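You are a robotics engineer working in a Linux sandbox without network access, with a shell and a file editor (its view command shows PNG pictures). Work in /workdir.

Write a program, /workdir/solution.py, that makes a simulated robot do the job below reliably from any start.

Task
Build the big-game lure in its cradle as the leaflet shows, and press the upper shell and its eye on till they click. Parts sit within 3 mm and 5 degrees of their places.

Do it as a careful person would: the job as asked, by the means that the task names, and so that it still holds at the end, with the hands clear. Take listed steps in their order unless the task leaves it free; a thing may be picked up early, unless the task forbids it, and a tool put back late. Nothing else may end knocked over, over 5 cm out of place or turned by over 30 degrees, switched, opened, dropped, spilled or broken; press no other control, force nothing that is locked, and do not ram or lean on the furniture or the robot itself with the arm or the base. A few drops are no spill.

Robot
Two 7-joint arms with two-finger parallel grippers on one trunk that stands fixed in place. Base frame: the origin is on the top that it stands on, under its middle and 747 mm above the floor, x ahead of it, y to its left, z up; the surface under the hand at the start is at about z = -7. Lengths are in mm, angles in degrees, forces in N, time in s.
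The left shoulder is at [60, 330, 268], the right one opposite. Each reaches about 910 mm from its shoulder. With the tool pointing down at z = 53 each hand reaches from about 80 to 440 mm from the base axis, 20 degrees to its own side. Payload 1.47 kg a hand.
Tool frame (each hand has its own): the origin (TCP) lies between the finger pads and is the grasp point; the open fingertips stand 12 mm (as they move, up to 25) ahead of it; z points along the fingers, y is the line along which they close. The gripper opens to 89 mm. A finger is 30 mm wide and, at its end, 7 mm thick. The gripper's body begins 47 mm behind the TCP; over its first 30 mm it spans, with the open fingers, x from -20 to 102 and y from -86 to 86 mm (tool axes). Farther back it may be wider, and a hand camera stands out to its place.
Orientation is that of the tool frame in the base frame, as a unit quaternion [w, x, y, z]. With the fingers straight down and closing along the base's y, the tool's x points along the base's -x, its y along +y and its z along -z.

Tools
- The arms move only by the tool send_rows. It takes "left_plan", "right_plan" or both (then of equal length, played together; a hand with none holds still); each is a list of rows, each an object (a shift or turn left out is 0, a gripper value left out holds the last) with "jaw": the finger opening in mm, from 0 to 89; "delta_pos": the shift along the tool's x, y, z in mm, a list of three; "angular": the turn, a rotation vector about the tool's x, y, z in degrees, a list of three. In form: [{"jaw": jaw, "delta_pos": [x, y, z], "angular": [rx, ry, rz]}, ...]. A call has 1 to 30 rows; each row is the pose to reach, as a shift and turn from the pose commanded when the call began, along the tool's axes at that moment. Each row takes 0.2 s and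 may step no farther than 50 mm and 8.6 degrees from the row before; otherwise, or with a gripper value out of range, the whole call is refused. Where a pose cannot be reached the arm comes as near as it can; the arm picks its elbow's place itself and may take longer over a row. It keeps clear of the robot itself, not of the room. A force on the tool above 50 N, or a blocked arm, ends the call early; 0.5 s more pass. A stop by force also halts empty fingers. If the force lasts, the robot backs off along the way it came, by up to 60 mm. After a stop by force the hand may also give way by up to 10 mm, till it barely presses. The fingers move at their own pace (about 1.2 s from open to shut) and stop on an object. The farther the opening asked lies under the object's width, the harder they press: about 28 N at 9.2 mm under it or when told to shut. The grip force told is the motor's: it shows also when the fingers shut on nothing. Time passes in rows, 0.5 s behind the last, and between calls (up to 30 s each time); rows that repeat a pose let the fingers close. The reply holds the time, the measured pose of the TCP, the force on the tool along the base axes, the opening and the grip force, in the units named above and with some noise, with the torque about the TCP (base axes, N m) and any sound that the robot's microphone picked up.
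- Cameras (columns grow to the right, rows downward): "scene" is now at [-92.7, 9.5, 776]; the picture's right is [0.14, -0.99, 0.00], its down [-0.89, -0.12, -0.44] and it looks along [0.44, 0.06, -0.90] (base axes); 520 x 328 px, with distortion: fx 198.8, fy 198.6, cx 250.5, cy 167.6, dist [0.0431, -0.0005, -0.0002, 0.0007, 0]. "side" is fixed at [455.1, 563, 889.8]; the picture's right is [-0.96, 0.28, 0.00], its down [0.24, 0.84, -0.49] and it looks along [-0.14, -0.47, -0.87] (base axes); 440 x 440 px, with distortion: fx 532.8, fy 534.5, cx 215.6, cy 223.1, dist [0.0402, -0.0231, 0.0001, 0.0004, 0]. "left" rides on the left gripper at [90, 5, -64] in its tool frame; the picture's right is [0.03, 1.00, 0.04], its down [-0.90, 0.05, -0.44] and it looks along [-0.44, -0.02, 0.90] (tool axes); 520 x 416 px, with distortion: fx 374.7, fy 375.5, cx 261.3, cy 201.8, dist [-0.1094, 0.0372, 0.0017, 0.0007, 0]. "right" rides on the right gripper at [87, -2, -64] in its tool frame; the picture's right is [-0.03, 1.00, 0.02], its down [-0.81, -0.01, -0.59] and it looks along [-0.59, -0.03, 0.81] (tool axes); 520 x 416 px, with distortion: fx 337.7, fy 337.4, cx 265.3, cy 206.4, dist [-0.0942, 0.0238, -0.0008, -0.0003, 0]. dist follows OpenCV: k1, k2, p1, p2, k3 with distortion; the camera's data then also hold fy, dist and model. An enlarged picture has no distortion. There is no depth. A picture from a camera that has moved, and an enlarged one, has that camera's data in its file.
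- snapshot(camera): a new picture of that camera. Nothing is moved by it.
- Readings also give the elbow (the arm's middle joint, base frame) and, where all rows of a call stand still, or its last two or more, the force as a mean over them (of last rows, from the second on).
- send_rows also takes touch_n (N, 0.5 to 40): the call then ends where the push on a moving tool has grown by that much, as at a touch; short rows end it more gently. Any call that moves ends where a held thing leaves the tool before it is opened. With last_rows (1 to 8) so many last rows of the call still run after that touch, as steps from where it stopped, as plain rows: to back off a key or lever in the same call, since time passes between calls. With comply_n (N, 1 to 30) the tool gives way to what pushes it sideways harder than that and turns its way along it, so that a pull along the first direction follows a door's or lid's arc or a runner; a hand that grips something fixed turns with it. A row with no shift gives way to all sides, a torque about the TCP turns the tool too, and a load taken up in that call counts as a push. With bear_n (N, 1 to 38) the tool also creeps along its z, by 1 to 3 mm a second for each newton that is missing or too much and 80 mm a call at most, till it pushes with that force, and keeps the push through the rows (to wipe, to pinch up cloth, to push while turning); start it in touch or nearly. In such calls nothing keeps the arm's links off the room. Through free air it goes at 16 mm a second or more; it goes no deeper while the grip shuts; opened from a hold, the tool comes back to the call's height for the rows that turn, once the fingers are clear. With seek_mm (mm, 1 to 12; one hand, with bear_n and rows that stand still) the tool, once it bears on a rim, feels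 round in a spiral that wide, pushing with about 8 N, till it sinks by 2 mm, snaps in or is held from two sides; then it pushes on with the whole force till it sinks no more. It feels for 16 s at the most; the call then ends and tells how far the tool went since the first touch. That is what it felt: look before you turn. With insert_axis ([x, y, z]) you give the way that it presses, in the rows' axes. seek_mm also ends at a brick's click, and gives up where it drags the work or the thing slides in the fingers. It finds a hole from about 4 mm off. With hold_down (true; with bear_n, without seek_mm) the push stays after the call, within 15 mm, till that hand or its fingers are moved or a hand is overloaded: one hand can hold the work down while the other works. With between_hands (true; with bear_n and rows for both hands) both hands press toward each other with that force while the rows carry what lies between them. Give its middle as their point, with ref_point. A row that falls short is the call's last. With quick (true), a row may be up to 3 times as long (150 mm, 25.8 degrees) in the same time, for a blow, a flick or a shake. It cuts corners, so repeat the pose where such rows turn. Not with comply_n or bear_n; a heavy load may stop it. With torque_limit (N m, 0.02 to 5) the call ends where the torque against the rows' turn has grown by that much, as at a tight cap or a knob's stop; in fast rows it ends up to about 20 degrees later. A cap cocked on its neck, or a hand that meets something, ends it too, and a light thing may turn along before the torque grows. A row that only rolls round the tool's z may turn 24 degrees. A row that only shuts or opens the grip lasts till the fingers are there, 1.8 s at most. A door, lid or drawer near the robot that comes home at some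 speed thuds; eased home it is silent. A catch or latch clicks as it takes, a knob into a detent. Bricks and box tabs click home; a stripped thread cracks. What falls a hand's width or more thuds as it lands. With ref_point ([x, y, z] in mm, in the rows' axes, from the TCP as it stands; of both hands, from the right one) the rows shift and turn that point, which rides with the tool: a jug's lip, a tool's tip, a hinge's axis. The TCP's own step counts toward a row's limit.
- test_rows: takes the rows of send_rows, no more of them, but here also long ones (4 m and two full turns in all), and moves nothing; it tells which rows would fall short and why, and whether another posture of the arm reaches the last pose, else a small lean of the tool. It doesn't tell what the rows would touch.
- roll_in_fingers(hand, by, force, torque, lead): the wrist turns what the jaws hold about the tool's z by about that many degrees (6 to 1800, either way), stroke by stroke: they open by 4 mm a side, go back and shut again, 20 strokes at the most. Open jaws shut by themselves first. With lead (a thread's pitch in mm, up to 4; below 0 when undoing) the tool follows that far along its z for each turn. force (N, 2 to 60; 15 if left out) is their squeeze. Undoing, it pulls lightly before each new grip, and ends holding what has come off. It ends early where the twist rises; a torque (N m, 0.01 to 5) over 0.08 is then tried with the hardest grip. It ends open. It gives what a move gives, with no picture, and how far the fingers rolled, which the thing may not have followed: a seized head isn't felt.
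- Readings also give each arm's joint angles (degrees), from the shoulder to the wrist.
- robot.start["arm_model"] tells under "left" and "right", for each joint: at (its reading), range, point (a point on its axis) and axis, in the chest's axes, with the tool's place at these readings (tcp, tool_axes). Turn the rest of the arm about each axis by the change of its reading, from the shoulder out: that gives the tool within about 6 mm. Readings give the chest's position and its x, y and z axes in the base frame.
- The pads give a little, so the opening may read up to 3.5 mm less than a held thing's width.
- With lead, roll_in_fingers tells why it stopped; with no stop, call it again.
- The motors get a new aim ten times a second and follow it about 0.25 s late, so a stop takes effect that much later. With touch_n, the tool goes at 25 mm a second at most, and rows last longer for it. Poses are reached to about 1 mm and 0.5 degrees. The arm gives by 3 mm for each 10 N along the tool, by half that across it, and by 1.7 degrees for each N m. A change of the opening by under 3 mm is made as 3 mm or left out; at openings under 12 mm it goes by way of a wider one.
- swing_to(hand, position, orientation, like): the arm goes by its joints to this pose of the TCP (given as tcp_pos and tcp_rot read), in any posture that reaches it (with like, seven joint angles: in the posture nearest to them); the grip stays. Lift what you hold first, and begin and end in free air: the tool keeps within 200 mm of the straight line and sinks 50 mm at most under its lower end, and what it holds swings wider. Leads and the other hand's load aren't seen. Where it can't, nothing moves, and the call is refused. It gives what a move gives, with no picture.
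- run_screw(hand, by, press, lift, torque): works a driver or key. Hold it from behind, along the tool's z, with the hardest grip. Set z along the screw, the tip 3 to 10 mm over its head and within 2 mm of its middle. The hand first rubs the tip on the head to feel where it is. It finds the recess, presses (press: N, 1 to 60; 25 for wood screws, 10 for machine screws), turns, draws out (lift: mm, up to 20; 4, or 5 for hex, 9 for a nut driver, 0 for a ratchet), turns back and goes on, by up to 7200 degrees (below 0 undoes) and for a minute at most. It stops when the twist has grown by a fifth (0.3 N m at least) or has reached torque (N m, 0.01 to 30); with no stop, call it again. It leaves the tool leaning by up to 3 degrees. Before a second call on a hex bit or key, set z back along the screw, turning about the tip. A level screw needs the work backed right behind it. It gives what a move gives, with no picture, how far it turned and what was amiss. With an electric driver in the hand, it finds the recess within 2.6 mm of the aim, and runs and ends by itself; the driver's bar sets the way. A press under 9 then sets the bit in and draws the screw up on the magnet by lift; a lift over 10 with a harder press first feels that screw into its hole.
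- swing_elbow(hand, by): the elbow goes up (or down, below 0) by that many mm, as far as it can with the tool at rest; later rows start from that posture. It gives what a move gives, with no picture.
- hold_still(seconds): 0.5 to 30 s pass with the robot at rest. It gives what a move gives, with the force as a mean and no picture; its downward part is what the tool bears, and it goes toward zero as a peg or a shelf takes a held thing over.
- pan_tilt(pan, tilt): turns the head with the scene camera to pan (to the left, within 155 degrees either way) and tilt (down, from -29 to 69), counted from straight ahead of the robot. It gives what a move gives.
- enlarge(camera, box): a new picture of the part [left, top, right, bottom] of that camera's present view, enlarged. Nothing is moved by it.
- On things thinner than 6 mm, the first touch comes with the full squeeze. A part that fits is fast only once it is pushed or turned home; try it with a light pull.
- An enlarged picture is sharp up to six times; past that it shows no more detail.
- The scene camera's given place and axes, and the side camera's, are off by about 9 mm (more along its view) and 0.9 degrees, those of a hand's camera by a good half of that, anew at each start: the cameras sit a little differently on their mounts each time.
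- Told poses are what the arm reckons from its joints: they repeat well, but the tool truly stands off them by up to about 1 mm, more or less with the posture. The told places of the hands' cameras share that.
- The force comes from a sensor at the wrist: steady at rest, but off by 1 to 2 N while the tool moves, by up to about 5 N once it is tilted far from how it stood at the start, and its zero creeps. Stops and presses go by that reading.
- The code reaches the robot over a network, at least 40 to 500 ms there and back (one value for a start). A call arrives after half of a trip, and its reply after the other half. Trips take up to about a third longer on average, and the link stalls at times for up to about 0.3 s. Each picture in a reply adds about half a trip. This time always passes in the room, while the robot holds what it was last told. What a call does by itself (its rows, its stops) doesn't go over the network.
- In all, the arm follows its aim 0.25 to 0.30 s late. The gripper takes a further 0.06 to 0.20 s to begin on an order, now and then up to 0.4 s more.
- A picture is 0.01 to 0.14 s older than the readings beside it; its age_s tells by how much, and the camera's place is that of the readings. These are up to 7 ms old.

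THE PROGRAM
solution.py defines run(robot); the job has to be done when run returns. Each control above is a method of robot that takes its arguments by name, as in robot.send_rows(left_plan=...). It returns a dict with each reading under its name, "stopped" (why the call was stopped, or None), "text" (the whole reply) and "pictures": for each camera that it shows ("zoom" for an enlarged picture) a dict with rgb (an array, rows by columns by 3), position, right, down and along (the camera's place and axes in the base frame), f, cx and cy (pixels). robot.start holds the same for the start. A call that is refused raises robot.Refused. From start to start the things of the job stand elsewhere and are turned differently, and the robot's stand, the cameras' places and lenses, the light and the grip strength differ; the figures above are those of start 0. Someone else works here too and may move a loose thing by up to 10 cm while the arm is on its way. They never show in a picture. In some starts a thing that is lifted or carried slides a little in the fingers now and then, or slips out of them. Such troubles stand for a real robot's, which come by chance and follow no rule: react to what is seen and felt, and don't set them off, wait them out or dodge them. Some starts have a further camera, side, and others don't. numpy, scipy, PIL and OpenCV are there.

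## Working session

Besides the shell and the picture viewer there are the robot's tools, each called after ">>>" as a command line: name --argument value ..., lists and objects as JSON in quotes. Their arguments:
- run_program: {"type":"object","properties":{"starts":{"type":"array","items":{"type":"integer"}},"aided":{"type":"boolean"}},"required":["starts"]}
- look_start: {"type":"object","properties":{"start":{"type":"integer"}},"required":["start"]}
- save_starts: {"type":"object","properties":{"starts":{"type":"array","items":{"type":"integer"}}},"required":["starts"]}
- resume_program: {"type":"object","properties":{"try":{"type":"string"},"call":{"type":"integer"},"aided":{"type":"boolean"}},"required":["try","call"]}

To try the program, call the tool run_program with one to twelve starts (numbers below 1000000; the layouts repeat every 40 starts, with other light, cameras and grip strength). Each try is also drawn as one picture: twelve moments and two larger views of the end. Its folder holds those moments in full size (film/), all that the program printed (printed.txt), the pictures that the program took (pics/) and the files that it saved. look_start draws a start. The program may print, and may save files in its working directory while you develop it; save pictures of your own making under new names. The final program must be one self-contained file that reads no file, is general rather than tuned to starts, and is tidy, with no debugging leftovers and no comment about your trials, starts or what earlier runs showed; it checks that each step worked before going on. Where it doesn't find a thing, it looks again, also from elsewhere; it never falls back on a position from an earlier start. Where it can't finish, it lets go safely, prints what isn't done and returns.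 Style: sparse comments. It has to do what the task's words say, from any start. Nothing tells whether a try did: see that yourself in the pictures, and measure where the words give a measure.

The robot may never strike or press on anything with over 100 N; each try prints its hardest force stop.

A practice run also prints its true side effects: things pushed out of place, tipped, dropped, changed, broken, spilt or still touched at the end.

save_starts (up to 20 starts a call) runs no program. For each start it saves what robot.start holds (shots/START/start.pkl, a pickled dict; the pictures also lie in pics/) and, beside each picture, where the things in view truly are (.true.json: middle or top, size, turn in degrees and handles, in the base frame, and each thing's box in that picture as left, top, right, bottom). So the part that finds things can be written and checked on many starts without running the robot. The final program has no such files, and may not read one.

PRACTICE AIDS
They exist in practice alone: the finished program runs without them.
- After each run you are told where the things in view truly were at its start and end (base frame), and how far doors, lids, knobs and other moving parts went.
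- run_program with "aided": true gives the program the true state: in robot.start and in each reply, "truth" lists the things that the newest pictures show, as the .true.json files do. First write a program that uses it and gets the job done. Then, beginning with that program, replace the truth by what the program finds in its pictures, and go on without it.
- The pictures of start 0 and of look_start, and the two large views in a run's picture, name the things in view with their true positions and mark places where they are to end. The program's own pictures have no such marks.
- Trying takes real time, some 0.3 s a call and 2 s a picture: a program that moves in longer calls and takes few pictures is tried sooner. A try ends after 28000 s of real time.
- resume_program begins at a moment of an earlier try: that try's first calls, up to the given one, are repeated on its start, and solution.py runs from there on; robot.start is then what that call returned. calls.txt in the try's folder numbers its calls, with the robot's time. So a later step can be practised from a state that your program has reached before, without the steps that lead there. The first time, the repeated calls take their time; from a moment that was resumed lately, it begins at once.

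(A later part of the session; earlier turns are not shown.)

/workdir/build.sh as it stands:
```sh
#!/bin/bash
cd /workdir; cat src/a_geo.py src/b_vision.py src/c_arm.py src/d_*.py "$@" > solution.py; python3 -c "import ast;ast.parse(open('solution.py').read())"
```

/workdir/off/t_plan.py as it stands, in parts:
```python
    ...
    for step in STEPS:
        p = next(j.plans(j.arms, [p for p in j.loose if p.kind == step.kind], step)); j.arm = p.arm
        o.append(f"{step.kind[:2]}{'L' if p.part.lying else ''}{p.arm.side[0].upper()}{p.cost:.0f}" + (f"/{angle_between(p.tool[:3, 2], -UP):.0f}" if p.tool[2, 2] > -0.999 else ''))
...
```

```bash
cd /workdir && sed -i 's/        p = next(j.plans(j.arms, \[p for p in j.loose if p.kind == step.kind\], step)); j.arm = p.arm/        p = next(j.plans(j.arms, [p for p in j.loose if p.kind == step.kind], step), None)\n        if p is None: o.append("-"); j.built.append(step); continue\n        j.arm = p.arm/' off/t_plan.py; (timeout 550 python3 off/t_plan.py $(seq 11 19) 21 22 23 24 > /tmp/p1.txt 2>&1 & timeout 550 python3 off/t_plan.py $(seq 25 39) > /tmp/p2.txt 2>&1; wait); cat /tmp/p1.txt /tmp/p2.txt
```

```text
11 loL0 weR0 weR1 weR4/30 raR0 raR1/10 haR2/10 haR8/10 - liR3/10 upL1 eyR5/30 4s
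12 loL0 weR0 weR1/10 weR1/10 raR0 raR4/10 haR0 haR4 haR6/20 liR1 upL5/20 eyR1/10 6s
13 loL4/10 weR0 weR0 weR2 raR0 raR0 haR0 haR2 haR0 liR0 upL0 eyR1/10 2s
14 loL5/20 weR0 weR1 weR2 raR0 raR0 haR0 haR2 haR0 liR1/10 upL1 eyR1 1s
15 loL0 weR0 weR1 weR0 raR0 raR0 haR0 haR2 haR1 liR0 upL1/10 eyR1/10 2s
16 loL0 weR0 weR0 weR0 raR0 raR0 haR0 haR5/20 haR4/10 liR0 upL1/10 eyR1/10 4s
17 loL5/20 weR0 weR1 weLR10/35 raR0 raR1/10 haR0 haR6 haL6 liR1/10 upL2/10 eyR2/10 6s
18 loL4/20 weR1 weR1 weR2/10 raR1/10 raR1/10 haR0 haR5 haR5/30 liR1/10 upL1 eyR5/20 7s
19 loL0 weR1/10 weR1/10 weR7/30 raR0 raR0 haR0 haR4 haR6/20 liR1/10 upL2/10 eyR1 5s
21 loL4/10 weR0 weR1 weR1 raR0 raR0 haR0 haR4 - liR2 upL1 eyR1/10 2s
22 loR6 weR0 weR1/10 weR2/10 raR0 raR1 haR0 haR2 haR1 liR1/10 upL1 eyR1 3s
23 loL1 weR0 weR0 weR2 raR0 raR0 haR0 haR2 haR1 liR1 upL6/30 eyR1 2s
24 loL1 weR0 weR0 weR0 raR0 raR0 haR1 haR4 haR2/10 liR0 upL4/20 eyR1/10 3s
25 loL0 weR1/10 weR4/10 weLR43/30 raR1/10 raR1/10 haR2/10 haR6/10 haR2/10 liR3/20 upL0 eyR1/10 8s
26 loR7 weR0 weR2/10 weR4/10 raR0 raR0 haR1/10 haR7/20 haR6/30 liR1 upL1 eyR4/20 8s
27 loR7/10 weR0 weR0 weR1 raR0 raR0 haR0 haR6/20 haR2/10 liR0 upL2/10 eyR1/10 5s
28 loR9 weR0 weR0 weR0 raR0 raR0 haR1 haR2 haR0 liR0 upL1 eyR1/10 2s
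29 loL8/30 weR0 weR1 weR1 raR0 raR0 haR0 haR2 haR2/10 liR1 upL1 eyR2 2s
30 loL0 weR0 weR1 weR3/10 raR0 raR1 haR0 haR8/20 haR4/10 liR1/10 upL1/10 eyR1/10 5s
31 loL3/10 weR0 weR2/10 weR4/20 raR1/10 raR5/30 haR4/10 haR10/30 haR4/10 liR1/10 upL1 eyR5/30 10s
32 loL0 weR0 weR4/20 weR3/20 raR1/10 raR4/30 haR0 haR2 haR7/30 liR0 upL1/10 eyR1/10 7s
33 loL0 weR0 weR5/20 weLR11/35 raR0 raR0 haR2 haL8 haR4/20 liR2 upL1/10 eyR4/20 8s
34 loL4/20 weR0 weR0 weR1/10 raR0 raLR11/35 haR0 haR2 haR0 liR1 upL0 eyR1 4s
35 loL2 weR0 weR1/10 weLR3/35 raLR16/35 raLR7/35 haR0 haR3 haR2/10 liR1 upL0 eyR3/20 8s
36 loL0 weR0 weR1 weR1/10 raR0 raR1/10 haR0 haR2 haR2/10 liR1 upL2/10 eyR4/20 3s
37 loL2/10 weR0 weR2/10 weR2/10 raR0 raR0 haR2 haR4/10 haR3/10 liR1 upL0 eyR1/10 4s
38 loL0 weR0 weR2 weR2/10 raR1/10 raLR7/35 haR0 haR3 haR2/10 liR1/10 upL1/10 eyR1/10 5s
39 loL0 weR0 weR3/20 weR4/30 raR0 raR1/10 haR1 haR3 haR1/10 liR1/10 upL1 eyR2/10 6s
```

>>> run_program --starts '[7,10,3]' --aided true

```text
start 7: the program crashed; ended at 126 s after 107 calls; force stops 0; side effects: none; picture: runs/010_start7/film.png
truly, at the start (base frame, mm): lure cradle middle [282.0, -155.0, 16.0], turned -22.0 degrees; lower lure shell middle [210.0, 174.0, 22.0], turned -75.0 degrees; brass weight middle [506.0, -508.0, 23.0], turned 160.0 degrees; brass weight middle [428.0, -527.0, 23.0], turned -93.0 degrees; brass weight middle [334.0, -350.0, 23.0], turned -102.0 degrees; lure rattle middle [496.0, -438.0, 23.0], turned 128.0 degrees; lure rattle middle [366.0, -434.0, 23.0], turned -165.0 degrees; hook hanger middle [319.0, -416.0, 12.0], turned 12.0 degrees; hook hanger middle [458.0, -355.0, 21.0], turned 119.0 degrees; hook hanger middle [440.0, -473.0, 21.0], turned -109.0 degrees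; diving lip middle [463.0, -456.0, 26.0], turned -82.0 degrees; upper lure shell middle [329.0, 193.0, 20.0], turned 141.0 degrees; lure eye middle [377.0, -526.0, 22.0], turned -72.0 degrees; lure fittings board middle [409.0, -431.0, 10.0], turned -72.0 degrees; lure leaflet middle [595.0, -74.0, 132.0], turned -74.0 degrees; orange t-shirt middle [538.0, -678.0, 31.0], its own corners (two of the hem, then the upper outer ends) [[561.0, -753.0, 1.0], [535.0, -685.0, 1.0], [622.0, -607.0, 0.0], [476.0, -749.0, 0.0]], the middle of its top edge [539.0, -591.0, 4.0], 21% lying open
truly, at the end (base frame, mm): lure cradle middle [282.0, -155.0, 16.0], turned -22.0 degrees; lower lure shell middle [210.0, 174.0, 22.0], turned -75.0 degrees; brass weight middle [506.0, -508.0, 23.0], turned 160.0 degrees; brass weight middle [428.0, -527.0, 23.0], turned -93.0 degrees; brass weight middle [334.0, -350.0, 23.0], turned -102.0 degrees; lure rattle middle [496.0, -438.0, 23.0], turned 128.0 degrees; lure rattle middle [366.0, -434.0, 23.0], turned -165.0 degrees; hook hanger middle [319.0, -416.0, 12.0], turned 12.0 degrees; hook hanger middle [458.0, -355.0, 21.0], turned 119.0 degrees; hook hanger middle [440.0, -473.0, 21.0], turned -109.0 degrees; diving lip middle [463.0, -456.0, 26.0], turned -82.0 degrees; upper lure shell middle [329.0, 193.0, 20.0], turned 141.0 degrees; lure eye middle [377.0, -526.0, 22.0], turned -72.0 degrees; folded orange t-shirt middle [267.0, -730.0, 31.0], turned -75.0 degrees; lure fittings board middle [409.0, -431.0, 10.0], turned -72.0 degrees; folded orange t-shirt middle [275.0, -724.0, 9.0], turned -78.0 degrees
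Traceback (most recent call last):
  File "solution.py", line 1541, in run
    try: _run(robot)
         ~~~~^^^^^^^
  File "solution.py", line 1511, in run
    Job(robot).build()
    ~~~~~~~~~~~~~~~~^^
  File "solution.py", line 1480, in build
    self.calibrate(self.left)
    ~~~~~~~~~~~~~~^^^^^^^^^^^
  File "solution.py", line 1157, in calibrate
    raise Trouble(f"the {arm.side} camera's views of the cradle disagree")
<run_path>.Trouble: the left camera's views of the cradle disagree

start 10: the program ran to its end; ended at 454 s after 377 calls; force stops 0; side effects: lure hanger2 is still touched; picture: runs/010_start10/film.png
truly, at the start (base frame, mm): lure cradle middle [323.0, 51.0, 10.0], turned 83.0 degrees; lower lure shell middle [417.0, 384.0, 14.0], turned 56.0 degrees; brass weight middle [199.0, -354.0, 6.0], turned -107.0 degrees; brass weight middle [303.0, -326.0, 15.0], turned 22.0 degrees; brass weight middle [339.0, -201.0, 15.0], turned -25.0 degrees; lure rattle middle [251.0, -176.0, 15.0], turned -71.0 degrees; lure rattle middle [371.0, -367.0, 6.0], turned -52.0 degrees; hook hanger middle [298.0, -218.0, 14.0], turned -93.0 degrees; hook hanger middle [349.0, -253.0, 14.0], turned 47.0 degrees; hook hanger middle [318.0, -184.0, 14.0], turned -79.0 degrees; diving lip middle [359.0, -312.0, 19.0], turned -82.0 degrees; upper lure shell middle [285.0, 357.0, 12.0], turned 63.0 degrees; lure eye middle [272.0, -349.0, 13.0], turned -78.0 degrees; lure leaflet middle [597.0, 10.0, 125.0], turned -97.0 degrees; orange t-shirt middle [336.0, -549.0, 25.0], its own corners (two of the hem, then the upper outer ends) [[333.0, -628.0, -6.0], [331.0, -556.0, -6.0], [438.0, -509.0, -6.0], [254.0, -596.0, -6.0]], the middle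 of its top edge [366.0, -468.0, -2.0], 21% lying open; lure fittings board middle [304.0, -258.0, 2.0], turned -78.0 degrees
truly, at the end (base frame, mm): lure cradle middle [323.0, 51.0, 10.0], turned 83.0 degrees; lower lure shell middle [313.0, 54.0, 27.0], turned 82.0 degrees; brass weight middle [326.0, 50.0, 31.0], turned -168.0 degrees; brass weight middle [313.0, 0.0, 31.0], turned 79.0 degrees; brass weight middle [320.0, 25.0, 31.0], turned 72.0 degrees; lure rattle middle [310.0, 101.0, 31.0], turned -23.0 degrees; lure rattle middle [303.0, 70.0, 31.0], turned 99.0 degrees; hook hanger middle [298.0, -218.0, 14.0], turned -93.0 degrees; hook hanger middle [349.0, -253.0, 14.0], turned 47.0 degrees; hook hanger middle [328.0, 159.0, 43.0], turned 81.0 degrees; diving lip middle [359.0, -312.0, 19.0], turned -82.0 degrees; upper lure shell middle [285.0, 357.0, 12.0], turned 63.0 degrees; lure eye middle [272.0, -349.0, 13.0], turned -78.0 degrees; lure body board middle [360.0, 353.0, -3.0], turned -90.0 degrees; lure leaflet middle [597.0, 10.0, 125.0], turned -97.0 degrees; lure fittings board middle [304.0, -258.0, 2.0], turned -78.0 degrees
TROUBLE the fingers missed the rattle
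TROUBLE the lure is not where it was

start 3: the program crashed; ended at 90 s after 63 calls; force stops 0; side effects: none; picture: runs/010_start3/film.png
truly, at the start (base frame, mm): lure cradle middle [248.0, -82.0, 6.0], turned 3.0 degrees; lower lure shell middle [396.0, 213.0, 12.0], turned -113.0 degrees; brass weight middle [268.0, -445.0, 13.0], turned -30.0 degrees; brass weight middle [311.0, -418.0, 13.0], turned 40.0 degrees; brass weight middle [226.0, -302.0, 13.0], turned -94.0 degrees; lure rattle middle [262.0, -245.0, 13.0], turned -2.0 degrees; lure rattle middle [171.0, -292.0, 3.0], turned 50.0 degrees; hook hanger middle [321.0, -363.0, 12.0], turned -15.0 degrees; hook hanger middle [224.0, -423.0, 12.0], turned -111.0 degrees; hook hanger middle [316.0, -256.0, 12.0], turned 105.0 degrees; diving lip middle [294.0, -403.0, 17.0], turned -105.0 degrees; upper lure shell middle [287.0, 271.0, 10.0], turned 67.0 degrees; lure eye middle [184.0, -402.0, 13.0], turned -105.0 degrees; lure leaflet middle [554.0, -58.0, 124.0], turned -105.0 degrees; folded orange t-shirt middle [16.0, -587.0, 22.0], turned -96.0 degrees; folded orange t-shirt middle [26.0, -585.0, 1.0], turned -98.0 degrees
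truly, at the end (base frame, mm): lure cradle middle [248.0, -82.0, 6.0], turned 3.0 degrees; lower lure shell middle [396.0, 213.0, 12.0], turned -113.0 degrees; brass weight middle [268.0, -445.0, 13.0], turned -30.0 degrees; brass weight middle [311.0, -418.0, 13.0], turned 40.0 degrees; brass weight middle [226.0, -302.0, 13.0], turned -94.0 degrees; lure rattle middle [262.0, -245.0, 13.0], turned -2.0 degrees; lure rattle middle [171.0, -292.0, 3.0], turned 50.0 degrees; hook hanger middle [321.0, -363.0, 12.0], turned -15.0 degrees; hook hanger middle [224.0, -423.0, 12.0], turned -111.0 degrees; hook hanger middle [316.0, -256.0, 12.0], turned 105.0 degrees; diving lip middle [294.0, -403.0, 17.0], turned -105.0 degrees; upper lure shell middle [287.0, 271.0, 10.0], turned 67.0 degrees; lure eye middle [184.0, -402.0, 13.0], turned -105.0 degrees; lure fittings board middle [256.0, -339.0, 1.0], turned -105.0 degrees; lure body board middle [334.0, 228.0, -4.0], turned -105.0 degrees; lure leaflet middle [554.0, -58.0, 124.0], turned -105.0 degrees
Traceback (most recent call last):
  File "solution.py", line 1541, in run
    try: _run(robot)
         ~~~~^^^^^^^
  File "solution.py", line 1511, in run
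    Job(robot).build()
    ~~~~~~~~~~~~~~~~^^
  File "solution.py", line 1478, in build
    self.calibrate(self.right)
    ~~~~~~~~~~~~~~^^^^^^^^^^^^
  File "solution.py", line 1157, in calibrate
    raise Trouble(f"the {arm.side} camera's views of the cradle disagree")
<run_path>.Trouble: the right camera's views of the cradle disagree
```

```bash
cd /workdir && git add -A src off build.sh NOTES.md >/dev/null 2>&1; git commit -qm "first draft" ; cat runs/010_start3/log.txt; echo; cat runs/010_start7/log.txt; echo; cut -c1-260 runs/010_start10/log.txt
```

```text
2 REPLY {"left joints allow a turn about the tool's z of": [40.0, -310.0]}
6 REPLY {"right joints allow a turn about the tool's z of": [90.0, -330.0]}
9   view 0 scene 0.95
9 room [460.14 -30.18 -5.00|0.0 0.0 -16.0] [   0.99   -0.13    0.   -705.93    0.13    0.99    0.   -694.59]
23 REPLY {"right joints allow a turn about the tool's z of": [220.0, -230.0]}
28 REPLY {"right joints allow a turn about the tool's z of": [220.0, -140.0]}
32 REPLY {"right joints allow a turn about the tool's z of": [320.0, -110.0]}
37 REPLY {"right joints allow a turn about the tool's z of": [330.0, -110.0]}
41 REPLY {"right joints allow a turn about the tool's z of": [220.0, -230.0]}
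41   view 1 find_work 0.94
52 REPLY {"right joints allow a turn about the tool's z of": [120.0, -300.0]}
58 REPLY {"right joints allow a turn about the tool's z of": [110.0, -360.0]}
63 REPLY {"right joints allow a turn about the tool's z of": [190.0, -250.0]}
67 REPLY {"right joints allow a turn about the tool's z of": [270.0, -200.0]}
72 REPLY {"right joints allow a turn about the tool's z of": [310.0, -140.0]}
76 REPLY {"right joints allow a turn about the tool's z of": [220.0, -230.0]}
76   view 2 find_work 0.94
87 REPLY {"right joints allow a turn about the tool's z of": [130.0, -320.0]}

1 REPLY {"left joints allow a turn about the tool's z of": [40.0, -300.0]}
6 REPLY {"right joints allow a turn about the tool's z of": [90.0, -360.0]}
9   view 0 scene 0.94
9 room [508.08 -122.52 -5.00|0.0 0.0 16.0] [   0.97    0.25    0.   -706.12   -0.25    0.97    0.   -453.82]
20 REPLY {"right joints allow a turn about the tool's z of": [230.0, -230.0]}
24 REPLY {"right joints allow a turn about the tool's z of": [260.0, -140.0]}
28 REPLY {"right joints allow a turn about the tool's z of": [360.0, -130.0]}
30 REPLY {"right joints allow a turn about the tool's z of": [330.0, -120.0]}
36 REPLY {"right joints allow a turn about the tool's z of": [110.0, -290.0]}
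38 REPLY {"right joints allow a turn about the tool's z of": [50.0, -320.0]}
41 REPLY {"right joints allow a turn about the tool's z of": [110.0, -360.0]}
42 calibrated [-2.93 1.96 -3.69|-0.3 0.0 0.3] [284.48 -147.29 19.77|0.0 0.0 -22.1] 277.73 0.43
46 REPLY {"right joints allow a turn about the tool's z of": [190.0, -220.0]}
48   view 1 survey [ 294.48 -422.29] 0
48 loose [('rat', 365, -434, 22), ('rat', 495, -439, 22), ('eye', 375, -528, 19), ('han', 462, -364, 18), ('han', 442, -463, 18), ('wei', 331, -350, 19), ('han', 308, -418, 12), ('lip', 462, -458, 20), ('wei', 426, -529, 17)]
64 REPLY {"right joints allow a turn about the tool's z of": [330.0, -190.0]}
64   view 2 survey [ 294.48 -422.29] 75
64 loose [('rat', 365, -434, 22), ('rat', 495, -439, 22), ('eye', 375, -528, 19), ('han', 462, -364, 18), ('han', 442, -463, 18), ('wei', 331, -350, 19), ('han', 308, -418, 12), ('lip', 462, -458, 20), ('wei', 426, -529, 17), ('wei', 506, -508, 22)]
77 REPLY {"right joints allow a turn about the tool's z of": [340.0, -200.0]}
84 REPLY {"left joints allow a turn about the tool's z of": [210.0, -170.0]}
86 REPLY {"left joints allow a turn about the tool's z of": [260.0, -130.0]}
90 REPLY {"left joints allow a turn about the tool's z of": [330.0, -40.0]}
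92 REPLY {"left joints allow a turn about the tool's z of": [320.0, -70.0]}
96 REPLY {"left joints allow a turn about the tool's z of": [200.0, -170.0]}
96   view 3 find_work 0.94
100 REPLY {"left joints allow a turn about the tool's z of": [130.0, -290.0]}
105 REPLY {"left joints allow a turn about the tool's z of": [60.0, -300.0]}
105 TEST 3 left hand would fall short: row 2, 3 (row 2: the arm would meet the other arm; short by 28.0 mm and 21.0 degrees; another posture of the arm reaches the last pose)
110 REPLY {"left joints allow a turn about the tool's z of": [180.0, -210.0]}
112 REPLY {"left joints allow a turn about the tool's z of": [210.0, -130.0]}
115 REPLY {"left joints allow a turn about the tool's z of": [270.0, -90.0]}
120 REPLY {"left joints allow a turn about the tool's z of": [120.0, -240.0]}
122 REPLY {"left joints allow a turn about the tool's z of": [90.0, -270.0]}
125 REPLY {"left joints allow a turn about the tool's z of": [180.0, -180.0]}
125   view 4 find_work 0.94

2 REPLY {"left joints allow a turn about the tool's z of": [40.0, -300.0]}
6 REPLY {"right joints allow a turn about the tool's z of": [90.0, -360.0]}
10   view 0 scene 0.96
10 room [475.86 43.79 -5.00|0.0 0.0 -8.0] [   0.99   -0.1     0.   -697.1     0.1     0.99    0.   -761.88]
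21 REPLY {"right joints allow a turn about the tool's z of": [210.0, -170.0]}
24 REPLY {"right joints allow a turn about the tool's z of": [220.0, -160.0]}
29 REPLY {"right joints allow a turn about the tool's z of": [320.0, -30.0]}
32 REPLY {"right joints allow a turn about the tool's z of": [270.0, -70.0]}
37 REPLY {"right joints allow a turn about the tool's z of": [70.0, -270.0]}
38 REPLY {"right joints allow a turn about the tool's z of": [50.0, -300.0]}
41 REPLY {"right joints allow a turn about the tool's z of": [170.0, -170.0]}
41   view 1 find_work 0.92
52 REPLY {"right joints allow a turn about the tool's z of": [60.0, -300.0]}
55 REPLY {"right joints allow a turn about the tool's z of": [140.0, -200.0]}
58 REPLY {"right joints allow a turn about the tool's z of": [230.0, -190.0]}
61 REPLY {"right joints allow a turn about the tool's z of": [270.0, -80.0]}
66 REPLY {"right joints allow a turn about the tool's z of": [100.0, -240.0]}
67 REPLY {"right joints allow a turn about the tool's z of": [80.0, -270.0]}
67 calibrated [-1.47 4.96 -8.07|0.1 0.0 -0.2] [314.81 51.03 12.84|0.0 0.0 82.5] 282.58 0.25
71 REPLY {"right joints allow a turn about the tool's z of": [160.0, -250.0]}
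71   view 2 survey [ 324.81 -223.97] 0
71 loose [('eye', 268, -351, 8), ('rat', 372, -367, 7), ('rat', 249, -177, 13), ('wei', 201, -354, 7), ('han', 313, -174, 9), ('han', 341, -262, 11), ('wei', 301, -328, 12), ('han', 297, -208, 11), ('lip', 357, -313, 15), ('wei', 337, -202, 11)]
92 REPLY {"right joints allow a turn about the tool's z of": [160.0, -270.0]}
97 REPLY {"left joints allow a turn about the tool's z of": [170.0, -180.0]}
100 REPLY {"left joints allow a turn about the tool's z of": [220.0, -130.0]}
103 REPLY {"left joints allow a turn about the tool's z of": [310.0, -90.0]}
107 REPLY {"left joints allow a turn about the tool's z of": [320.0, -90.0]}
112 REPLY {"left joints allow a turn about the tool's z of": [160.0, -270.0]}
114 REPLY {"left joints allow a turn about the tool's z of": [130.0, -290.0]}
119 REPLY {"left joints allow a turn about the tool's z of": [120.0, -340.0]}
119 calibrated [-1.32 0.04 -0.05|-0.4 -0.2 0.2] [313.76 51.73 14.45|0.0 0.0 82.3] 282.91 0.48
124 REPLY {"left joints allow a turn about the tool's z of": [160.0, -200.0]}
125 REPLY {"left joints allow a turn about the tool's z of": [180.0, -180.0]}
125   view 3 survey [323.76 326.73] 0
125 loose [('eye', 268, -351, 8), ('rat', 372, -367, 7), ('rat', 249, -177, 13), ('wei', 201, -354, 7), ('han', 313, -174, 9), ('han', 341, -262, 11), ('wei', 301, -328, 12), ('han', 297, -208, 11), ('lip', 357, -313, 15), ('wei', 337, -202, 11), ('low', 417, 
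125 plan lower shell left 0.30 tool [426.06 395.89 30.66|-180.0 -0.1 56.0] grip [15.72 0.00 10.20|180.0 0.0 0.0] put [315.87 67.31 42.46|180.0 0.0 82.3]
137 REPLY {"left joints allow a turn about the tool's z of": [140.0, -200.0]}
137   view 4 examine lower shell 0.91 [416.84 383.46 19.75|0.2 0.0 56.1] moved [-0.46  0.58 -0.69] foot 8.35
140 REPLY {"left joints allow a turn about the tool's z of": [220.0, -130.0]}
140   view 5 examine lower shell 0.88 [416.89 383.17 19.51|0.2 0.0 56.1] moved [ 0.05 -0.29 -0.24] foot 8.12
140 plan lower shell left 0.31 tool [425.69 396.20 29.70|-179.8 0.0 56.1] grip [15.72 0.00 10.20|180.0 0.0 0.0] put [315.87 67.31 42.46|180.0 0.0 82.3]
142 REPLY {"left joints allow a turn about the tool's z of": [220.0, -130.0]}
144 REPLY {"left joints allow a turn about the tool's z of": [220.0, -120.0]}
146 REPLY {"left joints allow a turn about the tool's z of": [220.0, -130.0]}
148 REPLY {"left joints allow a turn about the tool's z of": [220.0, -130.0]}
148 REPLY {"left joints allow a turn about the tool's z of": [220.0, -130.0]}
149 REPLY {"left joints allow a turn about the tool's z of": [220.0, -130.0]}
151 REPLY {"left joints allow a turn about the tool's z of": [220.0, -130.0]}
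151 gripped 58.40 58.15 from 74.15 off [-0.49 0.34 -0.40|-0.2 0.0 -0.0] [ 0.  -0.5  0.1]
154 REPLY {"left joints allow a turn about the tool's z of": [220.0, -130.0]}
157 REPLY {"left joints allow a turn about the tool's z of": [300.0, -50.0]}
157 held 0.61 0.83 tight [ 0.49 -0.26  0.04] [0.32 0.34 0.2 ] free [-0.17 -0.17  0.7 ] open 58.40
157   view 6 work 0.92 [-0.44 -0.71 -0.16|-0.0 -0.0 -0.1]
159 REPLY {"left joints allow a turn about the tool's z of": [300.0, -50.0]}
162 REPLY {"left joints allow a turn about the tool's z of": [300.0, -40.0]}
163 REPLY {"left joints allow a turn about the tool's z of": [300.0, -40.0]}
164 REPLY {"left joints allow a turn about the tool's z of": [300.0, -40.0]}
165 REPLY {"left joints allow a turn about the tool's z of": [300.0, -40.0]}
168 REPLY {'stopped': "stopped in row 12 (left hand): the force on the tool changed by as much as was asked; the commanded pose now lies on the row's line, as far along as the tool got", "left joints allow a turn about the tool's z of": [350.0, -40.0], 'stoppe
168 lowered True [0.31 0.54 0.60|0.0 -0.4 0.0] [-0.6  0.1  0.4]
169 REPLY {"left joints allow a turn about the tool's z of": [350.0, -40.0]}
172 REPLY {"left joints allow a turn about the tool's z of": [300.0, -90.0]}
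175 REPLY {"left joints allow a turn about the tool's z of": [200.0, -140.0]}
175   view 7 CHECK lower shell 0.91 [0.34 -0.37 0.26|0.2 0.1 0.0]
177 REPLY {"left joints allow a turn about the tool's z of": [210.0, -150.0]}
179 plan weight at -50 mm right 0.66 tool [301.33 -327.83 39.36|-179.8 -0.2 0.4] grip [0.00 0.00 41.21|180.0 0.0 0.0] put [315.00 -1.41 59.32|180.0 0.0 52.2]
183 REPLY {"right joints allow a turn about the tool's z of": [300.0, -140.0]}
183   view 8 examine weight 0.89 [303.01 -327.58 -1.31|-0.2 -0.1 3.5] moved [1.54 0.22 0.53] foot 6.77
186 REPLY {"right joints allow a turn about the tool's z of": [210.0, -220.0]}
186   view 9 examine weight 0.87 [302.41 -327.64 -0.55|-0.2 -0.0 -3.5] moved [-0.57 -0.06  0.76] foot 7.52
186 plan weight at -50 mm right 0.72 tool [302.42 -327.48 40.65|179.8 -0.0 -3.5] grip [0.00 0.00 41.21|180.0 0.0 0.0] put [315.00 -1.41 57.73|180.0 0.0 52.2]
187 REPLY {"right joints allow a turn about the tool's z of": [210.0, -230.0]}
188 REPLY {"right joints allow a turn about the tool's z of": [200.0, -220.0]}
191 REPLY {"right joints allow a turn about the tool's z of": [170.0, -220.0]}
193 REPLY {"right joints allow a turn about the tool's z of": [170.0, -220.0]}
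193 gripped 13.60 13.62 from 29.62 off [-0.03 -0.08 0.05|-0.1 0.1 0.0] [0.1 0.3 0. ]
195 REPLY {"right joints allow a turn about the tool's z of": [210.0, -230.0]}
199 REPLY {"right joints allow a turn about the tool's z of": [170.0, -170.0]}
199 held 0.63 0.63 tight [0.9  0.53 0.  ] [ 1.01 -0.51  0.52] free [-1.53  0.55  2.93] open 13.60
199   view 10 work 0.86 [-0.83 -1.48 -0.86|-0.0 0.1 0.2]
200 REPLY {"right joints allow a turn about the tool's z of": [170.0, -170.0]}
203 REPLY {"right joints allow a turn about the tool's z of": [170.0, -220.0]}
203 held 0.67 0.71 tight [0.04 0.01 0.  ] [ 0.02  0.26 -0.05] free [-2.53  0.06  3.14] open 13.60
203   view 11 work 0.81 [0.30 -0.07 -0.32|0.0 -0.0 -0.1]
204 REPLY {"right joints allow a turn about the tool's z of": [170.0, -220.0]}
205 REPLY {"right joints allow a turn about the tool's z of": [170.0, -220.0]}
206 REPLY {"right joints allow a turn about the tool's z of": [170.0, -220.0]}
209 REPLY {'stopped': "stopped in row 13 (right hand): the force on the tool changed by as much as was asked; the commanded pose now lies on the row's line, as far along as the tool got", "right joints allow a turn about the tool's z of": [170.0, -220.0], 'sto
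209 lowered True [0.58 0.21 -0.22|0.2 -0.1 -0.1] [-0.5  0.2  1.2]
210 REPLY {"right joints allow a turn about the tool's z of": [170.0, -220.0]}
212 REPLY {"right joints allow a turn about the tool's z of": [170.0, -170.0]}
212   view 12 work 0.82 [0.07 -0.08 0.18|0.0 0.1 0.1]
212   view 13 CHECK weight at -50 mm 0.71 [0.36 0.08 -0.89|-0.8 -1.1 0.1]
212 plan weight at -26 mm right 0.05 tool [336.86 -202.38 38.16|179.8 0.0 -20.6] grip [0.00 0.00 41.21|180.0 0.0 0.0] put [323.67 22.35 56.73|180.0 0.0 72.4]
215 REPLY {"right joints allow a turn about the tool's z of": [260.0, -190.0]}
215   view 14 examine weight 0.89 [339.19 -202.46 -0.85|-0.3 0.0 -9.2] moved [2.38 0.08 2.19] foot 7.21
218 REPLY {"right joints allow a turn about the tool's z of": [170.0, -270.0]}
218   view 15 examine weight 0.88 [338.46 -202.64 -0.59|-0.1 0.1 -5.3] moved [-0.72 -0.24  0.27] foot 7.50
218 plan weight at -26 mm right 0.76 tool [338.53 -202.60 40.62|179.9 0.1 -25.3] grip [0.00 0.00 41.21|180.0 0.0 0.0] put [323.67 22.35 56.73|180.0 0.0 72.4]
220 REPLY {"right joints allow a turn about the tool's z of": [170.0, -270.0]}
221 REPLY {"right joints allow a turn about the tool's z of": [170.0, -230.0]}
224 REPLY {"right joints allow a turn about the tool's z of": [170.0, -220.0]}
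225 REPLY {"right joints allow a turn about the tool's z of": [170.0, -220.0]}
225 gripped 13.60 13.62 from 29.62 off [-0.42 -0.13 -0.18|-0.2 -0.0 -0.3] [ 0.1  0.2 -0.2]
227 REPLY {"right joints allow a turn about the tool's z of": [170.0, -270.0]}
230 REPLY {"right joints allow a turn about the tool's z of": [190.0, -200.0]}
230 held 0.60 0.61 tight [0.71 0.58 0.01] [ 0.4  -0.38 -0.24] free [0.29 0.58 0.47] open 13.60
230   view 16 work 0.86 [0.24 0.38 -0.10|-0.0 0.1 0.0]
232 REPLY {"right joints allow a turn about the tool's z of": [190.0, -200.0]}
234 REPLY {"right joints allow a turn about the tool's z of": [190.0, -200.0]}
234 held 0.59 0.63 tight [ 0.02 -0.03  0.  ] [0.17 0.24 0.14] free [-2.58  0.03  3.16] open 13.60
234   view 17 work 0.87 [0.00 -0.17 -0.11|-0.0 0.1 0.0]
236 REPLY {"right joints allow a turn about the tool's z of": [190.0, -200.0]}
237 REPLY {"right joints allow a turn about the tool's z of": [190.0, -200.0]}
238 REPLY {"right joints allow a turn about the tool's z of": [190.0, -200.0]}
241 REPLY {'stopped': "stopped in row 12 (right hand): the force on the tool changed by as much as was asked; the commanded pose now lies on the row's line, as far along as the tool got", "right joints allow a turn about the tool's z of": [190.0, -200.0], 'sto
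241 lowered True [0.68 -0.06 -0.01|0.1 0.4 0.0] [-0.4  0.   0.8]
242 REPLY {"right joints allow a turn about the tool's z of": [190.0, -200.0]}
244 REPLY {"right joints allow a turn about the tool's z of": [190.0, -160.0]}
244   view 18 work 0.83 [-0.13 -0.31 0.32|0.0 -0.0 0.1]
244   view 19 CHECK weight at -26 mm 0.57 [-2.38 0.45 0.62|1.8 7.5 0.4]
< truncated lines 177-187 >
... gripped 13.60 13.62 from 29.62 off [0.04 0.05 0.37|-0.2 0.2 0.1] [0.  0.  0.1]
262 REPLY {"right joints allow a turn about the tool's z of": [180.0, -250.0]}
267 REPLY {"right joints allow a turn about the tool's z of": [100.0, -240.0]}
268 REPLY {"right joints allow a turn about the tool's z of": [100.0, -330.0]}
268 held 0.52 0.64 tight [ 0.88  0.29 -0.5 ] [ 0.13  0.87 -1.3 ] free [-0.91  0.35  2.33] open 13.60
268   view 22 work 0.80 [1.17 1.62 -0.11|-0.0 -0.0 0.0]
269 REPLY {"right joints allow a turn about the tool's z of": [100.0, -330.0]}
271 REPLY {"right joints allow a turn about the tool's z of": [100.0, -330.0]}
271 held 0.60 0.68 tight [ 0.58  0.24 -0.33] [ 0.2   1.31 -0.19] free [-1.41  0.37  2.86] open 13.60
271   view 23 work 0.72 [-0.05 0.14 -0.35|-0.0 -0.1 0.0]
273 REPLY {"right joints allow a turn about the tool's z of": [100.0, -330.0]}
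274 REPLY {"right joints allow a turn about the tool's z of": [100.0, -330.0]}
275 REPLY {"right joints allow a turn about the tool's z of": [100.0, -330.0]}
276 REPLY {'stopped': "stopped in row 3 (right hand): the force on the tool changed by as much as was asked; the commanded pose now lies on the row's line, as far along as the tool got", "right joints allow a turn about the tool's z of": [100.0, -330.0], 'stop
276 lowered True [-6.49 0.72 -11.12|-0.2 -0.5 -0.1] [-0.1  0.4  0.1]
277 REPLY {"right joints allow a turn about the tool's z of": [100.0, -330.0]}
277 held 0.58 0.64 tight [ 0.02  0.16 -0.01] [ 1.31  0.   -0.01] free [-0.62  0.13  1.09] open 13.60
277   view 24 work 0.69 [0.43 -0.05 0.09|-0.0 -0.1 0.1]
278 REPLY {"right joints allow a turn about the tool's z of": [100.0, -330.0]}
279 REPLY {"right joints allow a turn about the tool's z of": [100.0, -330.0]}
280 REPLY {"right joints allow a turn about the tool's z of": [100.0, -330.0]}
282 REPLY {'stopped': "stopped in row 4 (right hand): the force on the tool changed by as much as was asked; the commanded pose now lies on the row's line, as far along as the tool got", "right joints allow a turn about the tool's z of": [100.0, -330.0], 'stop
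282 lowered True [-6.89 -0.24 -10.96|0.1 -0.1 0.2] [-0.4  0.5  0.1]
283 REPLY {"right joints allow a turn about the tool's z of": [100.0, -330.0]}
284 REPLY {"right joints allow a turn about the tool's z of": [100.0, -330.0]}
285 REPLY {"right joints allow a turn about the tool's z of": [100.0, -330.0]}
286 REPLY {"right joints allow a turn about the tool's z of": [100.0, -330.0]}
288 REPLY {'stopped': "stopped in row 4 (right hand): the force on the tool changed by as much as was asked; the commanded pose now lies on the row's line, as far along as the tool got", "right joints allow a turn about the tool's z of": [100.0, -330.0], 'stop
288 lowered True [-6.85 0.44 -10.71|-0.2 -0.0 -0.3] [-0.4  0.5  0.2]
288 REPLY {"right joints allow a turn about the tool's z of": [100.0, -330.0]}
290 REPLY {"right joints allow a turn about the tool's z of": [100.0, -330.0]}
291 REPLY {"right joints allow a turn about the tool's z of": [100.0, -330.0]}
292 REPLY {"right joints allow a turn about the tool's z of": [100.0, -330.0]}
293 REPLY {'stopped': "stopped in row 3 (right hand): the force on the tool changed by as much as was asked; the commanded pose now lies on the row's line, as far along as the tool got", "right joints allow a turn about the tool's z of": [100.0, -330.0], 'stop
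293 lowered True [-6.78 0.19 -11.12|-0.0 -0.1 -0.1] [-0.8  0.4  0.4]
294 REPLY {"right joints allow a turn about the tool's z of": [100.0, -330.0]}
295 REPLY {"right joints allow a turn about the tool's z of": [100.0, -330.0]}
296 REPLY {"right joints allow a turn about the tool's z of": [100.0, -330.0]}
297 REPLY {"right joints allow a turn about the tool's z of": [100.0, -330.0]}
298 REPLY {'stopped': "stopped in row 3 (right hand): the force on the tool changed by as much as was asked; the commanded pose now lies on the row's line, as far along as the tool got", "right joints allow a turn about the tool's z of": [100.0, -330.0], 'stop
298 lowered True [-6.53 -0.26 -11.07|-0.0 0.1 -0.0] [-0.7  0.3  0.4]
299 REPLY {"right joints allow a turn about the tool's z of": [100.0, -330.0]}
300 REPLY {"right joints allow a turn about the tool's z of": [100.0, -330.0]}
301 REPLY {"right joints allow a turn about the tool's z of": [100.0, -330.0]}
302 REPLY {"right joints allow a turn about the tool's z of": [100.0, -330.0]}
303 REPLY {'stopped': "stopped in row 3 (right hand): the force on the tool changed by as much as was asked; the commanded pose now lies on the row's line, as far along as the tool got", "right joints allow a turn about the tool's z of": [100.0, -330.0], 'stop
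303 lowered True [-7.39 0.51 -10.49|-0.0 0.1 -0.1] [-0.4  0.5  0.1]
304 REPLY {"right joints allow a turn about the tool's z of": [100.0, -330.0]}
306 REPLY {"right joints allow a turn about the tool's z of": [100.0, -330.0]}
307 REPLY {"right joints allow a turn about the tool's z of": [100.0, -330.0]}
308 REPLY {"right joints allow a turn about the tool's z of": [100.0, -330.0]}
310 REPLY {'stopped': "stopped in row 11 (right hand): the force on the tool changed by as much as was asked; the commanded pose now lies on the row's line, as far along as the tool got", "right joints allow a turn about the tool's z of": [110.0, -330.0], 'sto
310 lowered True [-0.60 -0.34 -1.32|0.4 -0.4 0.1] [-0.6  0.1  0.7]
312 REPLY {"right joints allow a turn about the tool's z of": [110.0, -330.0]}
314 REPLY {"right joints allow a turn about the tool's z of": [100.0, -330.0]}
314   view 25 work 0.82 [1.55 0.69 0.36|0.0 -0.1 0.4]
314   view 26 CHECK weight at -2 mm 0.72 [0.22 0.06 -0.42|-0.0 -0.1 -0.0]
314 plan rattle at 14 mm right 0.10 tool [371.61 -366.29 34.17|179.5 -0.2 -40.5] grip [0.00 0.00 41.25|180.0 0.0 0.0] put [303.31 70.46 56.87|-180.0 0.0 112.9]
318 REPLY {"right joints allow a turn about the tool's z of": [270.0, -170.0]}
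318   view 27 examine rattle 0.96 [371.34 -367.43 -8.80|-0.3 0.2 -4.4] moved [-0.12 -0.83 -1.72] foot -0.75
321 REPLY {"right joints allow a turn about the tool's z of": [190.0, -260.0]}
321   view 28 examine rattle 0.89 [370.79 -367.44 -8.92|-0.1 0.2 -7.8] moved [-0.57 -0.06 -0.12] foot -0.85
321 plan rattle at 14 mm right 0.34 tool [370.91 -367.39 32.33|179.8 0.1 -37.8] grip [0.00 0.00 41.25|180.0 0.0 0.0] put [303.31 70.46 56.87|-180.0 0.0 112.9]
322 REPLY {"right joints allow a turn about the tool's z of": [190.0, -250.0]}
323 REPLY {"right joints allow a turn about the tool's z of": [190.0, -210.0]}
326 REPLY {"right joints allow a turn about the tool's z of": [150.0, -200.0]}
327 REPLY {"right joints allow a turn about the tool's z of": [150.0, -200.0]}
329 REPLY {"right joints allow a turn about the tool's z of": [150.0, -200.0]}
329 gripped 16.80 16.77 from 32.77 off [0.04 0.23 0.03|0.2 -0.2 0.4] [-0.2  0.2 -0.1]
331 REPLY {"right joints allow a turn about the tool's z of": [190.0, -250.0]}
336 REPLY {"right joints allow a turn about the tool's z of": [220.0, -160.0]}
337 REPLY {"right joints allow a turn about the tool's z of": [220.0, -160.0]}
337 held 0.62 0.71 tight [ 0.84  0.77 -0.01] [ 0.33 -0.55  0.44] free [-0.31  0.66  1.43] open 16.80
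337   view 29 work 0.91 [-0.63 -1.46 -0.13|0.0 0.0 -0.0]
338 REPLY {"right joints allow a turn about the tool's z of": [230.0, -160.0]}
340 REPLY {"right joints allow a turn about the tool's z of": [230.0, -160.0]}
340 held 0.65 0.69 tight [ 0.08 -0.07  0.  ] [0.09 0.19 0.11] free [-0.78 -0.11  1.1 ] open 16.80
340   view 30 work 0.90 [0.07 -0.20 -0.55|-0.1 0.1 -0.0]
342 REPLY {"right joints allow a turn about the tool's z of": [230.0, -160.0]}
343 REPLY {"right joints allow a turn about the tool's z of": [230.0, -160.0]}
345 REPLY {'stopped': "stopped in row 11 (right hand): the force on the tool changed by as much as was asked; the commanded pose now lies on the row's line, as far along as the tool got", "right joints allow a turn about the tool's z of": [230.0, -160.0], 'sto
345 lowered True [0.20 0.74 -0.95|-0.3 -0.1 0.0] [-0.1  0.2  0.6]
347 REPLY {"right joints allow a turn about the tool's z of": [230.0, -160.0]}
349 REPLY {"right joints allow a turn about the tool's z of": [220.0, -160.0]}
349   view 31 work 0.86 [-0.47 -0.08 0.29|-0.0 0.1 0.1]
349   view 32 CHECK rattle at 14 mm 0.73 [-0.13 -0.49 -0.94|0.3 0.1 0.2]
349 plan rattle at 44 mm right 0.26 tool [249.44 -177.29 40.17|179.8 0.1 41.2] grip [0.00 0.00 41.25|180.0 0.0 0.0] put [311.35 100.10 56.47|180.0 0.0 63.0]
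354 REPLY {"right joints allow a turn about the tool's z of": [140.0, -300.0]}
355 swung [ 41. -25.   0. 140.   0.  47.  80.] [ 16. -41.  29. 169.  24.  51.  62.]
355   view 33 examine rattle 0.93 [250.23 -176.97 -0.91|0.1 0.0 10.4] moved [0.8  0.39 0.16] foot 7.17
358 REPLY {"right joints allow a turn about the tool's z of": [230.0, -220.0]}
358   view 34 examine rattle 0.90 [250.76 -177.49 -0.85|0.0 0.2 6.1] moved [ 0.56 -0.49  0.06] foot 7.23
358 plan rattle at 44 mm right 0.59 tool [250.87 -177.48 40.40|-179.9 0.1 46.1] grip [0.00 0.00 41.25|180.0 0.0 0.0] put [311.35 100.10 56.47|180.0 0.0 63.0]
359 REPLY {"right joints allow a turn about the tool's z of": [230.0, -220.0]}
360 REPLY {"right joints allow a turn about the tool's z of": [210.0, -210.0]}
363 REPLY {"right joints allow a turn about the tool's z of": [170.0, -210.0]}
364 REPLY {"right joints allow a turn about the tool's z of": [170.0, -210.0]}
365 REPLY {"right joints allow a turn about the tool's z of": [170.0, -210.0]}
366 REPLY {"right joints allow a turn about the tool's z of": [170.0, -210.0]}
368 REPLY {"right joints allow a turn about the tool's z of": [170.0, -210.0]}
368 gripped 0.00 16.77 from 32.77 off [-0.20 -0.47 0.50|-0.0 -0.4 -0.1] [-0.3  0.3 -0.1]
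369 REPLY {"right joints allow a turn about the tool's z of": [170.0, -210.0]}
369 PRINT TROUBLE the fingers missed the rattle
371 REPLY {"right joints allow a turn about the tool's z of": [220.0, -210.0]}
373 REPLY {"right joints allow a turn about the tool's z of": [190.0, -280.0]}
373   view 35 survey [ 250.8  -177.49] 0
373 loose [('eye', 271, -350, 11), ('han', 316, -174, 11), ('han', 342, -262, 12), ('han', 298, -208, 12), ('lip', 359, -313, 17), ('upp', 287, 357, 12), ('rat', 273, -257, 13)]
373 plan rattle at 44 mm right 1.00 tool [277.51 -255.39 42.44|179.9 10.2 21.7] grip [4.34 0.00 43.56|180.0 10.0 0.0] put [313.32 103.96 58.78|180.0 10.0 63.0]
395 REPLY {"right joints allow a turn about the tool's z of": [140.0, -300.0]}
395   view 36 examine rattle 0.84 [274.11 -256.65 -1.24|0.1 -0.2 10.7] moved [ 0.65  0.4  -0.14] foot 6.83
398 REPLY {"right joints allow a turn about the tool's z of": [220.0, -230.0]}
398   view 37 examine rattle 0.83 [274.00 -257.38 -0.85|0.1 0.1 20.3] moved [-0.04 -0.71  0.39] foot 7.23
398 plan rattle at 44 mm right 1.13 tool [278.19 -255.91 42.70|-179.9 10.1 20.3] grip [4.34 0.00 43.56|180.0 10.0 0.0] put [313.32 103.96 58.78|180.0 10.0 63.0]
400 REPLY {"right joints allow a turn about the tool's z of": [220.0, -230.0]}
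401 REPLY {"right joints allow a turn about the tool's z of": [220.0, -220.0]}
404 REPLY {"right joints allow a turn about the tool's z of": [210.0, -220.0]}
405 REPLY {"right joints allow a turn about the tool's z of": [210.0, -220.0]}
406 REPLY {"right joints allow a turn about the tool's z of": [210.0, -220.0]}
407 REPLY {"right joints allow a turn about the tool's z of": [210.0, -220.0]}
408 REPLY {"right joints allow a turn about the tool's z of": [210.0, -220.0]}
408 gripped 16.80 16.77 from 32.77 off [-0.37 -0.14 -0.04|-0.3 -0.0 -0.1] [0.  0.  0.2]
410 REPLY {"right joints allow a turn about the tool's z of": [220.0, -230.0]}
415 REPLY {"right joints allow a turn about the tool's z of": [180.0, -210.0]}
415 held 0.66 0.69 tight [ 0.92  0.59 -0.16] [-0.18 -0.52  0.09] free [0.24 0.54 0.68] open 16.80
415   view 38 work 0.82 [-0.56 0.01 0.43|0.1 0.1 -0.0]
416 REPLY {"right joints allow a turn about the tool's z of": [180.0, -210.0]}
418 REPLY {"right joints allow a turn about the tool's z of": [180.0, -210.0]}
418 held 0.66 0.67 tight [ 0.06 -0.07 -0.01] [ 0.04  0.35 -0.41] free [-0.29 -0.1   0.46] open 16.80
418   view 39 work 0.87 [0.44 -0.06 -0.30|-0.0 0.2 0.0]
420 REPLY {"right joints allow a turn about the tool's z of": [180.0, -210.0]}
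421 REPLY {"right joints allow a turn about the tool's z of": [180.0, -210.0]}
422 REPLY {"right joints allow a turn about the tool's z of": [180.0, -210.0]}
425 REPLY {'stopped': "stopped in row 13 (right hand): the force on the tool changed by as much as was asked; the commanded pose now lies on the row's line, as far along as the tool got", "right joints allow a turn about the tool's z of": [180.0, -210.0], 'sto
425 lowered True [0.61 0.55 0.23|-0.3 0.0 -0.1] [-0.4 -0.1  0.8]
426 REPLY {"right joints allow a turn about the tool's z of": [180.0, -210.0]}
428 REPLY {"right joints allow a turn about the tool's z of": [180.0, -210.0]}
428   view 40 work 0.89 [-0.38 2.10 0.19|0.0 0.1 -1.2]
428   view 41 CHECK rattle at 44 mm 0.75 [-0.17 -0.12 -0.61|0.4 0.6 0.2]
428 plan hanger at 91 mm right 0.20 tool [315.61 -174.13 40.33|-179.9 -0.1 -78.4] grip [0.00 0.00 41.15|180.0 0.0 0.0] put [327.65 147.19 56.71|180.0 0.0 81.8]
431 REPLY {"right joints allow a turn about the tool's z of": [190.0, -250.0]}
431   view 42 examine hanger 0.85 [315.22 -173.87 -1.77|0.1 0.1 -78.3] moved [-0.45  0.31 -0.95] foot 6.31
434 REPLY {"right joints allow a turn about the tool's z of": [110.0, -330.0]}
434   view 43 examine hanger 0.76 [315.68 -173.52 -0.57|-0.0 0.2 -78.5] moved [0.48 0.32 1.2 ] foot 7.50
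434 plan hanger at 91 mm right 0.23 tool [315.72 -173.70 40.58|180.0 0.2 -78.5] grip [0.00 0.00 41.15|180.0 0.0 0.0] put [327.65 147.19 56.71|180.0 0.0 81.8]
436 REPLY {"right joints allow a turn about the tool's z of": [110.0, -330.0]}
437 REPLY {"right joints allow a turn about the tool's z of": [110.0, -330.0]}
440 REPLY {"right joints allow a turn about the tool's z of": [110.0, -290.0]}
441 REPLY {"right joints allow a turn about the tool's z of": [110.0, -290.0]}
442 REPLY {"right joints allow a turn about the tool's z of": [110.0, -290.0]}
443 REPLY {"right joints allow a turn about the tool's z of": [110.0, -290.0]}
443 gripped 11.60 11.53 from 27.53 off [-0.35 0.26 0.18|-0.1 0.3 -0.3] [-0.3  0.1  0. ]
445 REPLY {"right joints allow a turn about the tool's z of": [110.0, -330.0]}
450 REPLY {"right joints allow a turn about the tool's z of": [200.0, -190.0]}
450 held 0.61 0.63 tight [0.54 0.61 0.01] [ 0.44 -0.58 -0.96] free [0.14 0.62 0.44] open 11.60
450   view 44 work 0.82 [0.78 -0.39 -0.09|0.0 -0.0 0.3]
451 REPLY {"right joints allow a turn about the tool's z of": [200.0, -190.0]}
454 REPLY {"right joints allow a turn about the tool's z of": [230.0, -190.0]}
454 held 0.62 0.63 tight [ 0.05 -0.08  0.  ] [0.1  0.64 0.3 ] free [-0.26 -0.09  0.3 ] open 11.60
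454   view 45 work 0.36 [0.89 -0.41 0.30|-0.0 0.0 -0.1]
454 PRINT TROUBLE the lure is not where it wasbash: git: command not found
```

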